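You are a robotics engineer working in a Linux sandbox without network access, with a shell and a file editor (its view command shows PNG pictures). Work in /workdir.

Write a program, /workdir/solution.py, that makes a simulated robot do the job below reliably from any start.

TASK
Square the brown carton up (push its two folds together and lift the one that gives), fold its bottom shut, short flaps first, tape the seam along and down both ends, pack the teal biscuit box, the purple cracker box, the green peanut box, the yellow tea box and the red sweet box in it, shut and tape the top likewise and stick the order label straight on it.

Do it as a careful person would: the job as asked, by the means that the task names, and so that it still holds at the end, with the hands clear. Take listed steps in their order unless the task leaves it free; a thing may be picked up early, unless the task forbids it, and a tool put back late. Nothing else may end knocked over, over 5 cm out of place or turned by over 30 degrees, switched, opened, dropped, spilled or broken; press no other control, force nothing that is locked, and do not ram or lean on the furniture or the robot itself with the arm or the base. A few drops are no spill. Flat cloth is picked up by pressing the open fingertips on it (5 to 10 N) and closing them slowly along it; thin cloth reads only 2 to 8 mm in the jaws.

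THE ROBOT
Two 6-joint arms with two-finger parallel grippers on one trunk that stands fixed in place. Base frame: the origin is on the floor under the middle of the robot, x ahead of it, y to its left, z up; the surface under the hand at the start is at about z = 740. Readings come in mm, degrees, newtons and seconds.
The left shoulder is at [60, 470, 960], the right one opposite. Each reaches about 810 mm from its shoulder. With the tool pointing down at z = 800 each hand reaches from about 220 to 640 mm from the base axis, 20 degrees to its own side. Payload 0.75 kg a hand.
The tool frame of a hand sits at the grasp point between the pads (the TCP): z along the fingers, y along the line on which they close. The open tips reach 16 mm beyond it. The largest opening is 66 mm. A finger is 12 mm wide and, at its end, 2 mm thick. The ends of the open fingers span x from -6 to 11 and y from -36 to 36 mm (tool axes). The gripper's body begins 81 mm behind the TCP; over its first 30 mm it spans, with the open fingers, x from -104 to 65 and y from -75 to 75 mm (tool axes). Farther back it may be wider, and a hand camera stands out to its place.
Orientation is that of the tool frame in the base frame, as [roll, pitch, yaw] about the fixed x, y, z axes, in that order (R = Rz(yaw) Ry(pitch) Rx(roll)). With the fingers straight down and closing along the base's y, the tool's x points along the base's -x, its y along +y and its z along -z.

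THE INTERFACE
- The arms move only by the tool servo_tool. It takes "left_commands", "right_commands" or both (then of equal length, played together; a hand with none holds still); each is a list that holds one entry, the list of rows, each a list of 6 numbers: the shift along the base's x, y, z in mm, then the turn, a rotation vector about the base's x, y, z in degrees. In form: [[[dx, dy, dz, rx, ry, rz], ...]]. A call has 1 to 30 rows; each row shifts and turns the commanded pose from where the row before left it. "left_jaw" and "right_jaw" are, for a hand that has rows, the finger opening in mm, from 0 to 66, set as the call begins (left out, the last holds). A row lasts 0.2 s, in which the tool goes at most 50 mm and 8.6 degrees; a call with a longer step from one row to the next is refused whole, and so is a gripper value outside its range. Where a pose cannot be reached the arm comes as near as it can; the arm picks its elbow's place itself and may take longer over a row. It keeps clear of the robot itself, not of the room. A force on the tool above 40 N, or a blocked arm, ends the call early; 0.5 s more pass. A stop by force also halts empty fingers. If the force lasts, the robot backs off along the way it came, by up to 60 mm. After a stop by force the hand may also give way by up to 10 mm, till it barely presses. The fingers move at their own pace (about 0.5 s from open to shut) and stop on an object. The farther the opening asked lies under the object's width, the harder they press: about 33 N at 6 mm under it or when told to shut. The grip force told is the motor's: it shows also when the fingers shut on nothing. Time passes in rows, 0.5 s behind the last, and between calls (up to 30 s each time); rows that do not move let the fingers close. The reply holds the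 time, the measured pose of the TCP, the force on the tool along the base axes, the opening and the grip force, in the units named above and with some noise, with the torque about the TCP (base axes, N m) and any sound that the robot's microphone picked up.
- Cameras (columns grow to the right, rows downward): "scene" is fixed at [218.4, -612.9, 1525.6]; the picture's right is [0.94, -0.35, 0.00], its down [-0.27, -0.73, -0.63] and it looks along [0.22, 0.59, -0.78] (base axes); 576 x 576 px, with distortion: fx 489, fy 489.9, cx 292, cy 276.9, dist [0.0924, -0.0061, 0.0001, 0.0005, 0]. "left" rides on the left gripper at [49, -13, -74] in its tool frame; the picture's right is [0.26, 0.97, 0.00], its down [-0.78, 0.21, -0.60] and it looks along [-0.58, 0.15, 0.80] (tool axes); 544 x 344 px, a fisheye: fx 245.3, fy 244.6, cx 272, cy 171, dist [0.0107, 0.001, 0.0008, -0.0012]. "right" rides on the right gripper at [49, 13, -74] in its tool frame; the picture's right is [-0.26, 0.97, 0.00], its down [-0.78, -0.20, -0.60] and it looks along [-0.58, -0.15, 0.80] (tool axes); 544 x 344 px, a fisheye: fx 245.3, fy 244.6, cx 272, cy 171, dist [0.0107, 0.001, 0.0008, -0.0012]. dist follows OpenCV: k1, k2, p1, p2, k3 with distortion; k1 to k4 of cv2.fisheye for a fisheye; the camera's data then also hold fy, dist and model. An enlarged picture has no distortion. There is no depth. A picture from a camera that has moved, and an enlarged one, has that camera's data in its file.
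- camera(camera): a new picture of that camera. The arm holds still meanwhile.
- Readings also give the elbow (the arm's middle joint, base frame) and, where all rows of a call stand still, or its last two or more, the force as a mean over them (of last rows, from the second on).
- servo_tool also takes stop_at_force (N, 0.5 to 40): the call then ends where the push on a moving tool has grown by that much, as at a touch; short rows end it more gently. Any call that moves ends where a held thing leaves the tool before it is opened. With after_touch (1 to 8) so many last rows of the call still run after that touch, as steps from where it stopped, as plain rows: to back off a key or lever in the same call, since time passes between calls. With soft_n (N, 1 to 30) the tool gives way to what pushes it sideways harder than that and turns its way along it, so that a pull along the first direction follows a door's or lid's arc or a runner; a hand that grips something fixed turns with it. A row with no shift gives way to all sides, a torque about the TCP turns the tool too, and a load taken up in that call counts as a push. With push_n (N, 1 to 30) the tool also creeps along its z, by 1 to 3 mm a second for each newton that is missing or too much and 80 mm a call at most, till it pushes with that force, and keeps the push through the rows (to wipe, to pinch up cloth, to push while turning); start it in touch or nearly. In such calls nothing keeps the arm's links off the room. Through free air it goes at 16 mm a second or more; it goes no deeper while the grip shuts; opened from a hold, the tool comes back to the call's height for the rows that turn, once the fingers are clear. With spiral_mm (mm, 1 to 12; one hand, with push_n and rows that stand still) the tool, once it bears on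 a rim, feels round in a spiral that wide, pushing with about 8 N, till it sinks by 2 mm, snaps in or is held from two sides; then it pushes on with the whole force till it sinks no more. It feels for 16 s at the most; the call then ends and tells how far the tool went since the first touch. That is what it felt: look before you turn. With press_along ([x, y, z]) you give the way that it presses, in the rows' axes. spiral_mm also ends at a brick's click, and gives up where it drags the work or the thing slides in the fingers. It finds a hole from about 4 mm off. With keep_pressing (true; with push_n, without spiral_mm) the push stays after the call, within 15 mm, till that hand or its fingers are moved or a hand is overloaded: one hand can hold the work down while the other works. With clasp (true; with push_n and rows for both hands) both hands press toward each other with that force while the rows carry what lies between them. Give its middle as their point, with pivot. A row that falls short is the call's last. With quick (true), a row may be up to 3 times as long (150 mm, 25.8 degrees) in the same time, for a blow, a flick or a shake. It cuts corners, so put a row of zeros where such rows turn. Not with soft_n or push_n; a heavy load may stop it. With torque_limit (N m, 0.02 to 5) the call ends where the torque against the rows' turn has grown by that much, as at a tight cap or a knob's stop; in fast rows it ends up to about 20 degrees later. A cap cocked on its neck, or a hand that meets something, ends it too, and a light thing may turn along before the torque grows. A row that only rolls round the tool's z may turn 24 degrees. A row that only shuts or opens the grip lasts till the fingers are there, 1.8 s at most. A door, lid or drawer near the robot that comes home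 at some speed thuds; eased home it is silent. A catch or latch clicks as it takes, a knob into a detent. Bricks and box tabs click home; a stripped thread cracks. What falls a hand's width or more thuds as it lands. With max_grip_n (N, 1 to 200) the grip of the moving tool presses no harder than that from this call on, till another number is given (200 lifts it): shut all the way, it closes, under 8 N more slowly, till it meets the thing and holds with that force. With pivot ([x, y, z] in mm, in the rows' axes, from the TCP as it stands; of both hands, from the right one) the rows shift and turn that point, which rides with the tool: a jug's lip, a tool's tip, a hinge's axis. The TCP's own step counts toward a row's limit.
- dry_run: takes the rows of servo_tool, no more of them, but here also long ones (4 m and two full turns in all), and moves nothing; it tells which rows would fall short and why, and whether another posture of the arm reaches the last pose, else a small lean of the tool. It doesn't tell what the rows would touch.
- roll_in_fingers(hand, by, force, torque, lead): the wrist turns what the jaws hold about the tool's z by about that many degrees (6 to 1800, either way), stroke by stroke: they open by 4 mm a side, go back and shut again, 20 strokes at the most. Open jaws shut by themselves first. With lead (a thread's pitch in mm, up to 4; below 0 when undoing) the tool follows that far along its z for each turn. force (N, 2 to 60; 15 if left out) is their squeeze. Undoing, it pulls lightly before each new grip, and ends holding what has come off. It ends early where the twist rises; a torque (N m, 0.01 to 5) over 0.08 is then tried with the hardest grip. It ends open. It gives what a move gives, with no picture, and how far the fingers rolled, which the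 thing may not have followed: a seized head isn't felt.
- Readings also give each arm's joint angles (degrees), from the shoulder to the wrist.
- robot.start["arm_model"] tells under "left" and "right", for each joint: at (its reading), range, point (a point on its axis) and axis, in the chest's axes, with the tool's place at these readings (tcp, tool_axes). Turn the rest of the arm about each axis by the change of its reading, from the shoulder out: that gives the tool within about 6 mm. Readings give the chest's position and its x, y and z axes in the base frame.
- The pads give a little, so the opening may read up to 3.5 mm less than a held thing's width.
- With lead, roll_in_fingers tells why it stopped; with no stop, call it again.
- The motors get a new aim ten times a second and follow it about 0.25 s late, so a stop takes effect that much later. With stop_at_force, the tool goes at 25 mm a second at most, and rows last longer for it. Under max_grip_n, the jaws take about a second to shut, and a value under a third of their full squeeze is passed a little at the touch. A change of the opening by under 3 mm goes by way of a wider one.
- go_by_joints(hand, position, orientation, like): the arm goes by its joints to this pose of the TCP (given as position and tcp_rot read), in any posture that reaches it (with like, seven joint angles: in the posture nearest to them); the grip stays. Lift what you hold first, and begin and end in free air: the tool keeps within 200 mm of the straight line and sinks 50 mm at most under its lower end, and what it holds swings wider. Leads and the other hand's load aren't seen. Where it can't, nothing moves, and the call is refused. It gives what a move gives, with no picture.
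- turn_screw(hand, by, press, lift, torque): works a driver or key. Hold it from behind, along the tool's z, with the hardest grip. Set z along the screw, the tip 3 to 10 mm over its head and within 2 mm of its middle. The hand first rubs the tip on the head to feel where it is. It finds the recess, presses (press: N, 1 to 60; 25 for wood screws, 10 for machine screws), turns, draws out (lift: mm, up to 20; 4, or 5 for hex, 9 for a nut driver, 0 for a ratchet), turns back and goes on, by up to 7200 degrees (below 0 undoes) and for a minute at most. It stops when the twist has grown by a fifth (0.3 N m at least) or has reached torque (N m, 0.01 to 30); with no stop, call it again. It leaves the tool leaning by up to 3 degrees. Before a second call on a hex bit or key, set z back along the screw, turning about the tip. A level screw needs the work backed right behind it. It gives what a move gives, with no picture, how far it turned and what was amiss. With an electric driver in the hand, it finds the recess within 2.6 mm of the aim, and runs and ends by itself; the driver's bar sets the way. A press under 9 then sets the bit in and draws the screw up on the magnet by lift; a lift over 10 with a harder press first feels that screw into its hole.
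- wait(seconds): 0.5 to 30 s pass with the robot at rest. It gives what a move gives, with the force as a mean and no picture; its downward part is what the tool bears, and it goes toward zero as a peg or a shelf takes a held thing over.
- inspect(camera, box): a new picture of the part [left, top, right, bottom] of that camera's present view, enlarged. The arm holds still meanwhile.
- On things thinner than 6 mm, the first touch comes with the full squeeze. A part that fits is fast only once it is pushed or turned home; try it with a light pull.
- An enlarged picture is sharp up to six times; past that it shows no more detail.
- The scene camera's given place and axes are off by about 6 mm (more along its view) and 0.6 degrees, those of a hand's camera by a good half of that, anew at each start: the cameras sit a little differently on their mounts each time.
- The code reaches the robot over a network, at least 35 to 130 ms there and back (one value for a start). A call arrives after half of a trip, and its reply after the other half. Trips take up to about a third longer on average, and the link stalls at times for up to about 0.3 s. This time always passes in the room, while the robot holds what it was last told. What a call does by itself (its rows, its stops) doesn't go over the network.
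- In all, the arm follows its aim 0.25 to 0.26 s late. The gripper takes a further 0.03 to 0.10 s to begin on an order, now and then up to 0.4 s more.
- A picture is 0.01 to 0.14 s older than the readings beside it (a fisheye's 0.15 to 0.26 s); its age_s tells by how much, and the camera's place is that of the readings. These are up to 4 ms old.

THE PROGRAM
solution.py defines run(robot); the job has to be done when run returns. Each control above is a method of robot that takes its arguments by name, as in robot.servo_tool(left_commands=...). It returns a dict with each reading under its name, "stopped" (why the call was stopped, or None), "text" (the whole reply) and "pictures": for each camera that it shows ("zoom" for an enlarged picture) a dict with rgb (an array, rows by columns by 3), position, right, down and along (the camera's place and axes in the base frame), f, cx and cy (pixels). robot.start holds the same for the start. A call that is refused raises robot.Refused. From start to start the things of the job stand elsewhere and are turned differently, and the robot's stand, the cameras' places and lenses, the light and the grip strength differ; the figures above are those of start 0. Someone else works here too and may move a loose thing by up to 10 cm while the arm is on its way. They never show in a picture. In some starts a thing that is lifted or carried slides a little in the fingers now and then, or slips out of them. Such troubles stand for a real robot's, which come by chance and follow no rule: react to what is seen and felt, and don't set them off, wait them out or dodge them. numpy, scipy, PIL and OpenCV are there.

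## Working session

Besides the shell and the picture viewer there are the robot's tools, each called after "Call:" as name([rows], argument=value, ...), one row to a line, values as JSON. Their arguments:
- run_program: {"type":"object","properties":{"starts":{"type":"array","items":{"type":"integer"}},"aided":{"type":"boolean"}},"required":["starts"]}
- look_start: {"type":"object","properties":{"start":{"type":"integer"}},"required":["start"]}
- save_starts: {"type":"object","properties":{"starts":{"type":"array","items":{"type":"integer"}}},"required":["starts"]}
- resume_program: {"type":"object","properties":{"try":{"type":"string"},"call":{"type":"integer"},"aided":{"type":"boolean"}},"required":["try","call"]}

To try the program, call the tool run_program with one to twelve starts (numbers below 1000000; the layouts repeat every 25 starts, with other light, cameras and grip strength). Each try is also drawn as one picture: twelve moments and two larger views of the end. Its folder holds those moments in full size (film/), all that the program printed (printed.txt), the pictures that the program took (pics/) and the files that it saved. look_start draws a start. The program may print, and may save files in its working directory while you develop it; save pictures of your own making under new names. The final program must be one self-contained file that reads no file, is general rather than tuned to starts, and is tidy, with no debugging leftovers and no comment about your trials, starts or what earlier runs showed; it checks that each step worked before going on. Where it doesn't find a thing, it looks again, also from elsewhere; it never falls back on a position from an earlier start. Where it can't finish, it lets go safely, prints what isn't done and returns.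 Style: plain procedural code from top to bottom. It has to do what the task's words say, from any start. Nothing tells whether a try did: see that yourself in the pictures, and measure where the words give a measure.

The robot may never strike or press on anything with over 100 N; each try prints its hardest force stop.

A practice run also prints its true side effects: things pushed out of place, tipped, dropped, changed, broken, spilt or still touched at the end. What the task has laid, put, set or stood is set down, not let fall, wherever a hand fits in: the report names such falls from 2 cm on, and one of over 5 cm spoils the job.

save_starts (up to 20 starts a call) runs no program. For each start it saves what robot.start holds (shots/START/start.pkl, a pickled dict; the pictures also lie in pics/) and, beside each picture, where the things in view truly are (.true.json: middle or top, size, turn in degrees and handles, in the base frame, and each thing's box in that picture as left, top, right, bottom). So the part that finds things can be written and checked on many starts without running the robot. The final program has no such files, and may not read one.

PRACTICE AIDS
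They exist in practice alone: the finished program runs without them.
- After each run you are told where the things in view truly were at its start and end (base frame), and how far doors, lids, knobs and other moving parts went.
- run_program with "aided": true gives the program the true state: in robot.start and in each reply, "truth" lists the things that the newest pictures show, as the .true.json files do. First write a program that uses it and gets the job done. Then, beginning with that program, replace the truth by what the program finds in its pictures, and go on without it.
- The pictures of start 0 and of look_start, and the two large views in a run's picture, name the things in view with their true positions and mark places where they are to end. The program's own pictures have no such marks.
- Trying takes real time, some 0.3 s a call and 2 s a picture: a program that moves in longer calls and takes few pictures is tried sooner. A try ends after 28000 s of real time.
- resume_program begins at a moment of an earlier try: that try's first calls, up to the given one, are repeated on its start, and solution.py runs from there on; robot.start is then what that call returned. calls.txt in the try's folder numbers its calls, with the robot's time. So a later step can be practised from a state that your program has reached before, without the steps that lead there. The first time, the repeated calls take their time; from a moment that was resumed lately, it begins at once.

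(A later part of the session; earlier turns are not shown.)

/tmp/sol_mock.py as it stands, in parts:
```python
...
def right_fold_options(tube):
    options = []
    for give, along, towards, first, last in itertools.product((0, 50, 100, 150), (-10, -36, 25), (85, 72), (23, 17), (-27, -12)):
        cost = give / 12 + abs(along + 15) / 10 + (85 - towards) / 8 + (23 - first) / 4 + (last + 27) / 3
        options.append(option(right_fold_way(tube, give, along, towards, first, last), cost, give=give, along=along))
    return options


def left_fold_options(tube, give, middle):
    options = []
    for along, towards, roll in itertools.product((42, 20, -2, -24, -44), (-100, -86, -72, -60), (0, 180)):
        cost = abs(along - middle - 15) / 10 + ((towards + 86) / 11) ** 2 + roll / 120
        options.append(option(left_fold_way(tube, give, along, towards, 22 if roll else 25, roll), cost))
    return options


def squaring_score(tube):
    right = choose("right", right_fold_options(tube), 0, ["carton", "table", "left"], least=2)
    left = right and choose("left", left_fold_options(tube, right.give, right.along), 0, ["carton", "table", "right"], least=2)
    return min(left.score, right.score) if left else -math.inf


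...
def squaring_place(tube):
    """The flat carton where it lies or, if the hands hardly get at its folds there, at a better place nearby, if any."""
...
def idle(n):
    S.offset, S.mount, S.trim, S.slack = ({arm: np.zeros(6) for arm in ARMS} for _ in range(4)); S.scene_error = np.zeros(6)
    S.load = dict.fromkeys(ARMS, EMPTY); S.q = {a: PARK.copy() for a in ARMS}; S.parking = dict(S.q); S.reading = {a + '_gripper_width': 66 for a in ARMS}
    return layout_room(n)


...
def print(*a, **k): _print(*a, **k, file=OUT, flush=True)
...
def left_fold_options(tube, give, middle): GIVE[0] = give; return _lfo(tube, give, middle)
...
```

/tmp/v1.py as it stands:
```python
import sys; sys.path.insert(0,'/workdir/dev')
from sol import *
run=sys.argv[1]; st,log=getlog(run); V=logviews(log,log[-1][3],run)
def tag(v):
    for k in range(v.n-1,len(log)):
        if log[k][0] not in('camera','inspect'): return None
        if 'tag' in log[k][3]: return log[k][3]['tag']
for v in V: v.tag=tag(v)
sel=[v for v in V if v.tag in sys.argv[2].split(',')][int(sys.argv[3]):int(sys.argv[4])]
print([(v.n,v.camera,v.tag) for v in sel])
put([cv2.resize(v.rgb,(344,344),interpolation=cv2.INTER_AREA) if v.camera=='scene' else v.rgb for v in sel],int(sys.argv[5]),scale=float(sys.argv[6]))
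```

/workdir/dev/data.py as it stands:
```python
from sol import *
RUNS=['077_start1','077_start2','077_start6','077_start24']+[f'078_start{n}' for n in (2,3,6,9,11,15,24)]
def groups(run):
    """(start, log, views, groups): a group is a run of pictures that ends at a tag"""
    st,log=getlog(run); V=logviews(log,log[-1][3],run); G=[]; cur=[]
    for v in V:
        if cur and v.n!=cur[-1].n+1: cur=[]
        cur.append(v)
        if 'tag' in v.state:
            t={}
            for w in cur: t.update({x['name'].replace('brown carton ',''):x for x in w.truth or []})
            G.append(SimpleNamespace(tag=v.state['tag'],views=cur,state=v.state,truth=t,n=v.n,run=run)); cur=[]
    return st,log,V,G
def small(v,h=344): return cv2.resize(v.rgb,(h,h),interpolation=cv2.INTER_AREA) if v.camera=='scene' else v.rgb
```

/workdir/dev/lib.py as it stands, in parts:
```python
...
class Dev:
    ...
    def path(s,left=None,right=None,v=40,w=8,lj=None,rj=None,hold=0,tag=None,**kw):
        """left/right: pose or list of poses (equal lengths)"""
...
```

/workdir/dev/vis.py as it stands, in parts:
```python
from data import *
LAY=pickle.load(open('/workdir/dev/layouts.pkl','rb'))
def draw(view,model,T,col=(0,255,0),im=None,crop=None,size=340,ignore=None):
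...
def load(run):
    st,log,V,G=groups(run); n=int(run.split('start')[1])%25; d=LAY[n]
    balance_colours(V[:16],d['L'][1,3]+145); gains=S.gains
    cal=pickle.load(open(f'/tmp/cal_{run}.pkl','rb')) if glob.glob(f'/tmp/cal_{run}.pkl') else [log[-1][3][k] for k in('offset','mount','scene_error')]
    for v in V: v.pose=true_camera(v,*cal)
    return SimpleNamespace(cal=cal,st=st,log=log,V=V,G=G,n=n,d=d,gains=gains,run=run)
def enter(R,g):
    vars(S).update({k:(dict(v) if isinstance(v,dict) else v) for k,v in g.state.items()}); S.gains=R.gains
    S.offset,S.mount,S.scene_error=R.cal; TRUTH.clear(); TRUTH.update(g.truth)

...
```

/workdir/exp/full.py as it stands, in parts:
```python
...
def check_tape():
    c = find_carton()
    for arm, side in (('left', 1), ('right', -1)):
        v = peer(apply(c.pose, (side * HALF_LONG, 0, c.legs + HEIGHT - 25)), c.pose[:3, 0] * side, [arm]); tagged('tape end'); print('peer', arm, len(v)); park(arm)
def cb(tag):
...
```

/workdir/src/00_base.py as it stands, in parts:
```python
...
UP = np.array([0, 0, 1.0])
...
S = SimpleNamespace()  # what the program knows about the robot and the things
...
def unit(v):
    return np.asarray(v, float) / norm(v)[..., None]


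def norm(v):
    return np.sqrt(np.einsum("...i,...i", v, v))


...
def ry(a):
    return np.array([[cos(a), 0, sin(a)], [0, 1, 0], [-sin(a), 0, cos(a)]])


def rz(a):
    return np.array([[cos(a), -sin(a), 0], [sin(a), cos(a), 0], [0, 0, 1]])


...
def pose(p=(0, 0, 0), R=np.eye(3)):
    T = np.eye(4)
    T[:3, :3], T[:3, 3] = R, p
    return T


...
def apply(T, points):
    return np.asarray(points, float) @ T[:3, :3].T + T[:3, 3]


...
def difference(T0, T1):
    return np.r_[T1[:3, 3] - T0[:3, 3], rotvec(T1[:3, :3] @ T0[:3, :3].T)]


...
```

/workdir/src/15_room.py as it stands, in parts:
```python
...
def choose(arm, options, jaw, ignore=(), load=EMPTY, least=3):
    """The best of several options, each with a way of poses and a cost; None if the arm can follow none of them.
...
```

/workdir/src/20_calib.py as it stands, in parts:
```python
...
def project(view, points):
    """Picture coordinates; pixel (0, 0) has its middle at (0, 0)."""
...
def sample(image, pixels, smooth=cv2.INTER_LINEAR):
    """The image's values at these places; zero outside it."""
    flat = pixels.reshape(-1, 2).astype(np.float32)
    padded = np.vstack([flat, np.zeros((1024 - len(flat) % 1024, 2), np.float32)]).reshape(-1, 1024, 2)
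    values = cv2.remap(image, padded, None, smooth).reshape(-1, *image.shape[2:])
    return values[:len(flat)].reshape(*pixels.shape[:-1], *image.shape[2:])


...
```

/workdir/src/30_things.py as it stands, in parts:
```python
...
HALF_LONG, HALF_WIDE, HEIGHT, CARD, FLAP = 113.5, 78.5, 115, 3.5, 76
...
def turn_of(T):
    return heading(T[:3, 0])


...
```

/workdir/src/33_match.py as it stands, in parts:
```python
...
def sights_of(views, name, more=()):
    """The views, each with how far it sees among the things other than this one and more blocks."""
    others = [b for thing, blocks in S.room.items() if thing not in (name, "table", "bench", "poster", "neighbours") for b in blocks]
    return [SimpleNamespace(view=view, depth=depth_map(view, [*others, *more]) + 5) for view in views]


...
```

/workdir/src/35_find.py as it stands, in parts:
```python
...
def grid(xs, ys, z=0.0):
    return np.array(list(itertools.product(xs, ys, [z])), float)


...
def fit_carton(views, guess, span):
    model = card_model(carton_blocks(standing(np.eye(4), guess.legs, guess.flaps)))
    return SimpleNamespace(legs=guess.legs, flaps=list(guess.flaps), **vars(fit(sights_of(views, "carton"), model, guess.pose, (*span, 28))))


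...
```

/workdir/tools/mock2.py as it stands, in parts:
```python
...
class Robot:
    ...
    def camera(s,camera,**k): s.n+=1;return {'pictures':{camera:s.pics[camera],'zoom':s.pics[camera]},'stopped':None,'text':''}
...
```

View /workdir/view/m.png

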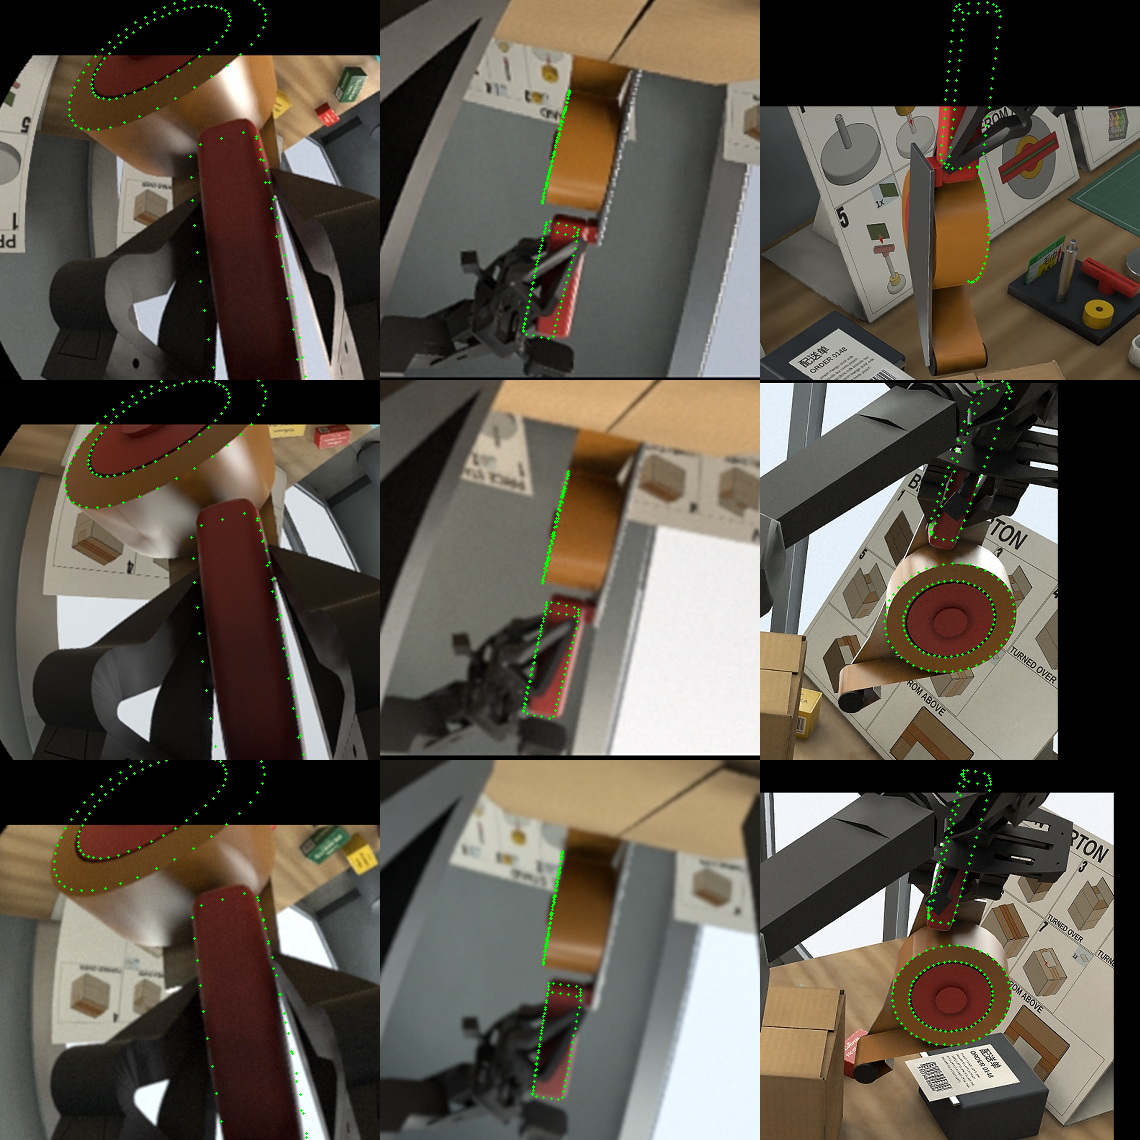

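```bash
cd /workdir; cat >> src/35_find.py <<'E'


def tape_shows(view, carton, face, start, end):
    """How strongly a band of the tape's width stands out on a face (x along the seam, z outwards); None if it is not in sight."""
    across = np.arange(-60, 61, 3)
    points = apply(face, grid(np.linspace(start, end, 6), across))
    pixels, eye = project(view, points), view.pose[:3, 3]
    depth = sample(sights_of([view], "carton")[0].depth, pixels / 4 - 0.375, cv2.INTER_NEAREST)
    if unit(eye - face[:3, 3]) @ face[:3, 2] < 0.2 or (depth < norm(points - eye)).mean() > 0.1:
        return None
    logs = np.median(np.log(sample(view.rgb, pixels) + 20.0).reshape(6, -1, 3), 0)
    logs = 2.5 * logs - 1.5 * logs.mean(1, keepdims=True)

    def step_at(v):
        return logs[(across > v + 3) & (across < v + 16)].mean(0) - logs[(across < v - 3) & (across > v - 16)].mean(0)

    return max(np.sqrt(max(0, -step_at(v - 24) @ step_at(v + 24))) for v in range(-15, 16, 3))
E
cat > /tmp/d1.py <<'E'
import sys; sys.path.insert(0,'/workdir/dev')
from vis import *
for run in sys.argv[1:]:
    R=load(run); last=0
    for g in R.G:
        if g.tag not in('carton','tape end'): continue
        enter(R,g); c=S.carton
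        if g.tag=='carton': c=fit_carton(g.views,S.carton,(20,20)); f=c
        else: c=f
        if c.flaps[2]!=90 and g.n-last<60: continue
        last=g.n; top=c.pose@pose(UP*(c.legs+HEIGHT)); o=''
        for v in g.views:
            r=[tape_shows(v,c,top,a,a+50) if c.flaps[2]==90 else None for a in(-100,-25,50)]+[tape_shows(v,c,top@pose(R=rz(t))@pose((HALF_LONG,0,0),ry(90)),12,30) for t in(180,0)]
            if any(x is not None for x in r): o+=' '+v.camera[0]+':'+','.join('-' if x is None else f'{x*100:.0f}' for x in r)
        if o: print(run[2:].replace('_start',':'),g.n,g.tag[:4],c.legs,[int(a) for a in c.flaps][2],o,flush=True)
E
(timeout 560 python3 /tmp/d1.py 077_start1 078_start2 078_start6 078_start9 > /tmp/o1 2>&1 &  timeout 560 python3 /tmp/d1.py 078_start15 078_start24 > /tmp/o2 2>&1; wait); cat /tmp/o1 /tmp/o2 | tr -s ' '
```

```text
7:1 122 cart 74 0 s:-,-,-,4,-
8:2 89 cart 74 0 s:-,-,-,-,2
8:2 165 cart 74 90 l:-,-,-,-,4 s:3,12,-,-,-
8:2 239 cart 0 0 s:-,-,-,-,2
8:9 115 cart 74 0 s:-,-,-,2,-
8:15 169 cart 74 90 l:-,-,-,-,2
8:24 206 cart 74 90 l:-,-,-,-,9
8:24 347 cart 0 0 s:-,-,-,2,-
8:24 412 cart 0 0 s:-,-,-,3,-
8:24 542 cart 0 90 l:-,-,-,-,7
8:24 604 tape 0 90 r:-,-,-,62,-
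```

```bash
cd /workdir; sed -i 's/c.flaps\[2\]!=90/c.flaps[2]<85/; s/c.flaps\[2\]==90/c.flaps[2]>85/' /tmp/d1.py; (timeout 560 python3 /tmp/d1.py 078_start2 078_start6 > /tmp/o1 2>&1 &  timeout 560 python3 /tmp/d1.py 078_start15 078_start24 > /tmp/o2 2>&1; wait); cat /tmp/o1 /tmp/o2 | tr -s ' '; timeout 100 python3 /tmp/v1.py 078_start2 "tape end" 0 9 4 1
```

```text
8:2 89 cart 74 0 s:-,-,-,-,2
8:2 165 cart 74 90 l:-,-,-,-,4 s:3,12,-,-,-
8:2 209 cart 74 90 s:137,139,141,-,135
8:2 212 tape 74 90 l:-,-,-,-,145
8:2 216 tape 74 90 r:-,-,-,66,-
8:2 218 cart 74 90 s:137,139,140,-,135
8:2 219 cart 74 90 s:137,139,140,-,136
8:2 288 cart 0 0 s:-,-,-,-,2
8:15 169 cart 74 90 l:-,-,-,-,2
8:15 219 cart 74 90 s:23,16,42,-,-
8:15 222 tape 74 90 l:-,-,-,-,4
8:15 226 tape 74 90 r:-,-,-,32,-
8:15 229 cart 74 90 r:-,-,24,-,- s:11,36,16,-,-
8:15 231 cart 74 90 r:-,-,30,-,- s:13,37,16,-,-
8:24 206 cart 74 90 l:-,-,-,-,9
8:24 255 cart 74 90 r:82,68,65,-,- s:23,60,104,-,-
8:24 258 tape 74 90 l:-,-,-,-,127
8:24 262 tape 74 90 r:-,-,-,61,-
8:24 265 cart 74 90 r:80,64,60,-,- s:24,58,104,-,-
8:24 267 cart 74 90 r:84,69,63,-,- s:23,59,103,-,-
8:24 347 cart 0 0 s:-,-,-,2,-
8:24 412 cart 0 0 s:-,-,-,3,-
8:24 542 cart 0 90 l:-,-,-,-,7
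8:24 593 cart 0 90 r:60,51,42,-,- s:30,67,114,-,-
8:24 598 tape 0 90 l:-,-,-,-,129
8:24 604 tape 0 90 r:-,-,-,62,-
8:24 607 cart 0 90 r:55,49,38,-,- s:29,67,113,-,-
[(212, 'left', 'tape end'), (216, 'right', 'tape end')]
```

```bash
cd /workdir
cat /tmp/t5.py; cat tools/mock2.py | head -70
```

```text
n(84,134-a), far flap tilt 60 (exp/long1.py). carton moves ~10 mm.
import sys; sys.path.insert(0,'/workdir/dev')
from sol import *
for n in map(int,sys.argv[1:]):
    d=idle(n); t=time.time(); tube=S.tube; s0=squaring_score(tube)
    b=squaring_place(tube)
    o=f'{n} at {tube.pose[:2,3].round()} {turn_of(tube.pose):.0f} score {s0:.0f}'
    if b is not tube: o+=f' -> {difference(tube.pose,b.pose)[[0,1,5]]} score {squaring_score(b):.0f} drag {task("right",dragging_options(tube,b.pose),60):.0f}'
    print(o,f'{time.time()-t:.1f}s',flush=True)
"""runs solution.py against a kinematic stand-in"""
import sys,os,copy,pickle;import numpy as np;os.chdir('/tmp')
g={};exec(compile(open(os.environ.get('SOL','/workdir/solution.py')).read(),os.environ.get('SOL','/workdir/solution.py'),'exec'),g);g['MOCK'][0]=True
from types import SimpleNamespace;G=SimpleNamespace(**g);S=G.S
class Robot:
    def __init__(s):
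        s.start=pickle.load(open(f'/workdir/shots/{sys.argv[1] if len(sys.argv)>1 else 2}/start.pkl','rb'));s.r=s.start;s.t=0;s.n=0;s.pics=dict(s.start['pictures'])
        s.q={a:np.delete(np.array(s.r[a+'_joint angles']),2) for a in G.ARMS};s.cmd={a:G.forward(a,s.q[a]) for a in G.ARMS};s.jaw={a:66 for a in G.ARMS}
    def sync(s,S,log):
        s.r=S.reading;s.cmd=copy.deepcopy(S.command);s.q={a:G.nearest(a,s.cmd[a],S.q[a]) for a in G.ARMS};s.n=len(log);s.jaw={a:s.r[a+'_gripper_width'] for a in G.ARMS}
    def reply(s):
        r={k:v for k,v in s.r.items() if k not in('truth','pictures')};r['stopped']=None;r['text']='';r['time_s']=round(s.t,1);r['pictures']={}
        for a in G.ARMS:
            q=S.q[a]-S.offset[a];T=G.forward(a,q)
            r[a+'_position']=list(T[:3,3]);r[a+'_tcp_rot']=list(G.Rotation.from_matrix(T[:3,:3]).as_euler('xyz',degrees=True));r[a+'_joint angles']=list(np.insert(q,2,0));r[a+'_gripper_width']=s.jaw[a]
        return r
    def servo_tool(s,**k):
        s.n+=1;seq={a:[s.q[a]] for a in G.ARMS}
        for a in G.ARMS:
            s.jaw[a]=k.get(a+'_jaw',s.jaw[a]) if k.get(a+'_jaw')!=0 else g['mock_width'](a);rows=k.get(a+'_commands',[[]])[0];worst=99;q5=99;jump=0
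            for w in rows:
                assert np.linalg.norm(w[:3])<=50 and np.linalg.norm(w[3:])<=8.6
                s.cmd[a]=G.stepped(s.cmd[a],np.array(w));q=G.nearest(a,s.cmd[a],s.q[a])
                if q is None: worst=-99;continue
                jump=max(jump,np.abs(q-s.q[a]).max());s.q[a]=q;worst=min(worst,G.margin(q));q5=min(q5,abs(q[4]));seq[a].append(q)
            if rows: n=len(rows)
            if worst<2 or jump>20: print(f'!! call {s.n} {a} margin {worst:.0f} q5 {q5:.0f} jump {jump:.0f}',s.q[a],s.cmd[a][:3,3])
        s.t+=.2*n+.6
        if 'check_rows' in g: g['check_rows'](s.n,seq,s.jaw)
        return s.reply()
    def go_by_joints(s,hand,position,orientation,like):
        s.n+=1;s.cmd[hand]=G.pose(position,G.Rotation.from_euler('xyz',orientation,degrees=True).as_matrix());s.q[hand]=G.nearest(hand,s.cmd[hand],np.delete(np.array(like),2));return s.reply()
    def wait(s,seconds): s.n+=1;s.t+=seconds;return s.reply()
    def camera(s,camera,**k): s.n+=1;return {'pictures':{camera:s.pics[camera],'zoom':s.pics[camera]},'stopped':None,'text':''}
    inspect=camera
R=Robot();g['run'](R);print('mock ok, time',round(R.t),'calls',R.n)
```

```bash
cd /workdir; cat > /tmp/t5.py <<'E'
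import sys; sys.path.insert(0,'/workdir/dev')
from sol import *
for n in map(int,sys.argv[1:]):
    d=idle(n); t=time.time(); tube=S.tube
    right = choose("right", right_fold_options(tube), 0, ["carton", "table", "left"], least=-3)
    left = right and choose("left", left_fold_options(tube, right.give, right.along), 0, ["carton", "table", "right"], least=-3)
    s0=squaring_score(tube); b=squaring_place(tube)
    o=f'{n} at {tube.pose[:2,3].round()} {turn_of(tube.pose):.0f} score {s0:.0f}'
    if s0<6: o+=f" R {right and (round(right.score),round(right.cost),right.give)} L {left and (round(left.score),round(left.cost))}"
    if b is None: o+=' NONE'
    elif b is not tube: o+=f' -> {difference(tube.pose,b.pose)[[0,1,5]]} score {squaring_score(b):.0f}'
    print(o,flush=True)
E
(timeout 560 python3 /tmp/t5.py $(seq 0 12) > /tmp/o1 2>&1 &  timeout 560 python3 /tmp/t5.py $(seq 13 24) > /tmp/o2 2>&1; wait); cat /tmp/o1 /tmp/o2 | tr -s ' '; grep -h -E "^tube|drag_tube|square_up" runs/078_start24/marks.txt runs/078_start3/marks.txt | cut -c1-60 | tr '\n' ';'
```

```text
0 at [395. -79.] -6 score 26
1 at [ 419. -212.] -5 score 2 R (26, 2, 0) L (2, 6) -> [-70. 0. 8.] score 10
2 at [434. 50.] 0 score 14
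3 at [ 451. -241.] -23 score -inf R (28, 0, 0) L None -> [-35. 0. 24.] score 6
4 at [434. 100.] 0 score 9
5 at [395. -32.] -10 score 21
6 at [ 425. -118.] -20 score 13
7 at [412. -12.] 4 score 22
8 at [347. 13.] 10 score 22
9 at [398. 49.] 7 score -inf R (18, 10, 100) L (10, 4) -> [ 0. -15. 0.] score 16
10 at [435. 39.] -6 score 8
11 at [ 347. -158.] 17 score -inf R (10, 2, 0) L (5, 4) -> [ 0. -15. -8.] score 16
12 at [362. -67.] -1 score -inf R (28, 0, 0) L (5, 5) -> [ 0. -15. 0.] score 13
13 at [ 418. -159.] 1 score -inf R (28, 0, 0) L None -> [ 0. -30. 0.] score 12
14 at [407. -43.] -16 score 20
15 at [ 402. -193.] -18 score 18
16 at [372. -7.] 2 score 14
17 at [ 436. -146.] 3 score 26
18 at [ 395. -105.] 5 score 17
19 at [478. -87.] -3 score -inf R (5, 8, 50) L (26, 2) -> [ 0. 15. -8.] score 20
20 at [407. 4.] 17 score -inf R (20, 8, 50) L (11, 4) -> [ 0. 0. -16.] score 15
21 at [434. 50.] 0 score 14
22 at [379. 66.] 4 score -inf R (16, 10, 100) L None -> [ 0. -15. 0.] score 12
23 at [ 434. -100.] 0 score -inf R (28, 0, 0) L (8, 4) -> [ 0. -30. 0.] score 18
24 at [363. -19.] 20 score -inf R (12, 5, 0) L None NONE
tube [364. -19.] 20 2.0;== drag_tube [] call 41 t 36.5;tube [350. -17.] 12 2.0;== drag_tube [] call 47 t 76.9;tube [347. -40.] 13 2.0;== drag_tube [] call 53 t 94.7;tube [351. -45.] 17 2.0;== drag_tube [] call 59 t 111.3;tube [367. -37.] 18 2.0;== drag_tube [] call 65 t 137.9;tube [388. -20.] 7 2.0;== drag_tube [] call 71 t 166.6;tube [396.  -3.] -1 2.0;== square_up [] call 77 t 184.3;tube [343. -55.] -14 91.5;tube [343. -55.] -14 91.5;tube [ 450. -241.] -23 2.0;== drag_tube [] call 39 t 41.2;tube [ 455. -239.] -22 2.0;== drag_tube [] call 45 t 85.9;tube [ 417. -261.] -19 2.0;== drag_tube [] call 51 t 118.6;tube [ 377. -271.] -21 2.0;== drag_tube [] call 57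 t 160.5;tube [ 378. -273.] -19 2.0;== drag_tube [] call 63 t 188.8;tube [ 379. -273.] -19 2.0;== drag_tube [] call 69 t 215.8;tube [ 395. -258.] -7 2.0;== drag_tube [] call 75 t 244.9;tube [ 382. -260.] -7 2.0;== drag_tube [] call 81 t 286.8;tube [ 357. -258.] -5 2.0;== square_up [] call 87 t 320.7;tube [ 379. -250.] 1 91.8;tube [ 379. -250.] 1 91.8;
```

```bash
cd /workdir; for n in $(seq 0 24); do echo -n "$n: "; grep -h -E "^== (pull_nearer|put_box|slide_carton|clear_left|drag_tube)" /tmp/mm$n | sed -E "s/== //; s/ call.*//; s/_[a-z_]*//; s/[][' ]//g; s/left,|right,//" | tr '\n' ' '; tail -1 /tmp/mk$n | cut -c1-30; done; grep -A4 "pull_nearer" runs/078_start2/marks.txt | sed -n 1,16p | cut -c1-170;  grep -A3 "pull_nearer" runs/078_start24/marks.txt | cut -c1-170; python3 - <<'E'
import pickle,numpy as np
D=pickle.load(open('/workdir/dev/layouts.pkl','rb'))
for n,d in D.items():
    o=''
    for k,T in d['boxes'].items():
        r,s=min((np.hypot(T[0,3]-60,T[1,3]-s),s) for s in(470,-470))
        if r>640: o+=f" {k[:3]} {r:.0f}{'L' if s>0 else 'R'} a{(np.degrees(np.arctan2(T[1,0],T[0,0])-np.arctan2(T[1,3]-s,T[0,3]-60))+90)%180-90:.0f}"
    print(n,o,end=';')
E
```

```text
0: putteal putgreen putpurple pullyellow pullyellow pullred pullyellow putred pullyellow pullyellow slide pullyellow putyellow slide mock ok, time 875 calls 383
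1: drag putpurple pullyellow putyellow putred slide mock ok, time 815 calls 350
2: pullyellow slide slide mock ok, time 742 calls 329
3: drag drag putyellow putpurple pullgreen pullgreen putgreen putred slide 4: putred slide slide 5: pullteal pullgreen putgreen pullyellow slide slide mock ok, time 769 calls 357
6: putteal putpurple putyellow pullgreen pullgreen pullgreen pullgreen putred pullgreen pullgreen slide pullgreen slide mock ok, time 897 calls 387
7: putteal putyellow slide mock ok, time 500 calls 223
8: pullgreen pullred putred slide mock ok, time 716 calls 311
9: drag pullgreen slide slide mock ok, time 744 calls 337
10: pullgreen slide slide mock ok, time 762 calls 338
11: drag putteal putgreen pullyellow pullyellow pullyellow pullyellow pullyellow pullred slide pullyellow pullred pullyellow pullyellow pullred pullyellow putred slide mock ok, time 906 calls 408
12: drag putteal putgreen putyellow putpurple putred slide mock ok, time 844 calls 367
13: drag putpurple pullgreen putgreen pullyellow putyellow putred slide mock ok, time 855 calls 361
14: putteal putgreen putred slide mock ok, time 513 calls 230
15: mock ok, time 293 calls 119
16: putteal pullgreen putred slide slide mock ok, time 771 calls 354
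17: putpurple pullgreen putgreen pullyellow putyellow pullred putred slide mock ok, time 847 calls 368
18: pullteal pullteal pullgreen pullteal pullgreen putgreen pullteal pullyellow pullteal pullteal pullteal pullyellow pullteal pullteal pullyellow pullteal pullteal pullteal pullteal pullteal pullteal pullyellow pullpurple pullteal pullteal pullyellow pullpurple pullred mock ok, time 502 calls 249
19: drag putteal putgreen putpurple pullyellow putyellow putred slide mock ok, time 906 calls 376
20: drag putteal putyellow pullred slide mock ok, time 702 calls 318
21: pullgreen pullred slide slide mock ok, time 745 calls 334
22: drag putred slide slide mock ok, time 757 calls 338
23: drag putteal putyellow putpurple pullgreen pullgreen putred pullgreen pullgreen slide pullgreen putgreen slide mock ok, time 892 calls 389
24: clear putteal pullred pullred slide slide mock ok, time 774 calls 356
== pull_nearer ['yellow'] call 300 t 519.4
[308] pressed |L [ 180 -272   49] e[-1 -3  7] r1 F[ 2  4 15] w16
[309] dragged |L [ 223 -150   28] e[  3   6 -14] r1 F[-3 -9 -8] w16
== pull_nearer ['yellow'] call 312 t 532.7
[320] pressed |L [ 185 -273   48] e[ 3 -5  6] r1 F[ 3  5 15] w16
[321] dragged |L [ 221 -147   29] e[  0   7 -13] r2 F[-5 -9 -7] w16
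== pull_nearer ['yellow'] call 324 t 547.9
[332] pressed |L [ 183 -272   49] e[ 1 -4  7] r1 F[ 2  6 13] w16
[333] dragged |L [ 223 -147   29] e[  1   7 -13] r2 F[-4 -9 -8] w16
== pull_nearer ['yellow'] call 336 t 560.3
[343] pressed |L [ 180 -272   48] e[-2 -5  6] r1 F[ 2  6 15] w16
[344] dragged |L [ 223 -147   28] e[  2   7 -14] r2 F[-3 -8 -8] w16
== pull_nearer ['yellow'] call 347 t 571.7
[353] pressed |L [ 179 -270   48] e[-3 -2  6] r1 F[ 1  5 14] w16
[354] dragged |L [ 222 -146   29] e[  1   8 -13] r2 F[-3 -8 -8] w16
== pull_nearer ['yellow'] call 357 t 582.6
== pull_nearer ['teal'] call 381 t 729.2
== pick_box ['left', 'teal'] call 386 t 734.8
[394] gripped |L [174  53  22] e[-2 -2  0] r0 F[5 2 4] w48
[395] lifted |L [177  64  89] e[1 0 0] r0 F[-1 -1 -8] w48
--
== pull_nearer ['red'] call 421 t 782.2
[427] pressed |L [  59 -211   27] e[ 0 -1  1] r1 F[ 3  5 15] w16
[428] dragged |L [ 160 -155   28] e[-5  2  2] r0 F[-7 -9  2] w16
== pick_box ['left', 'red'] call 431 t 793.5
0  gre 707L a-8 yel 691R a-27 red 684R a58;1  yel 667R a-66 red 644L a-54;2  yel 699L a-54;3  gre 709R a33 yel 661R a-59 red 655L a43;4  red 680L a-1;5  gre 708L a81;6  gre 704R a90;7  yel 701L a-28;8  gre 658L a59 red 666R a64;9  gre 648L a65;10  gre 694L a-51;11  tea 654L a-3 yel 697R a58;12  gre 655L a-44 red 659R a81;13  gre 683L a-73 yel 674R a57;14  gre 665L a30;15  yel 706R a-84;16  red 689L a-35;17  gre 654L a58 yel 692L a-72;18  gre 670R a64 red 678L a60;19  yel 690L a-74 red 688L a2;20  yel 663L a51 red 682L a-63;21  gre 657L a79 red 703L a34;22  red 689L a-22;23  gre 677R a-48 red 645L a10;24  red 660L a71;tail: cannot open '/tmp/mk3' for reading: No such file or directory
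tail: cannot open '/tmp/mk4' for reading: No such file or directory
```

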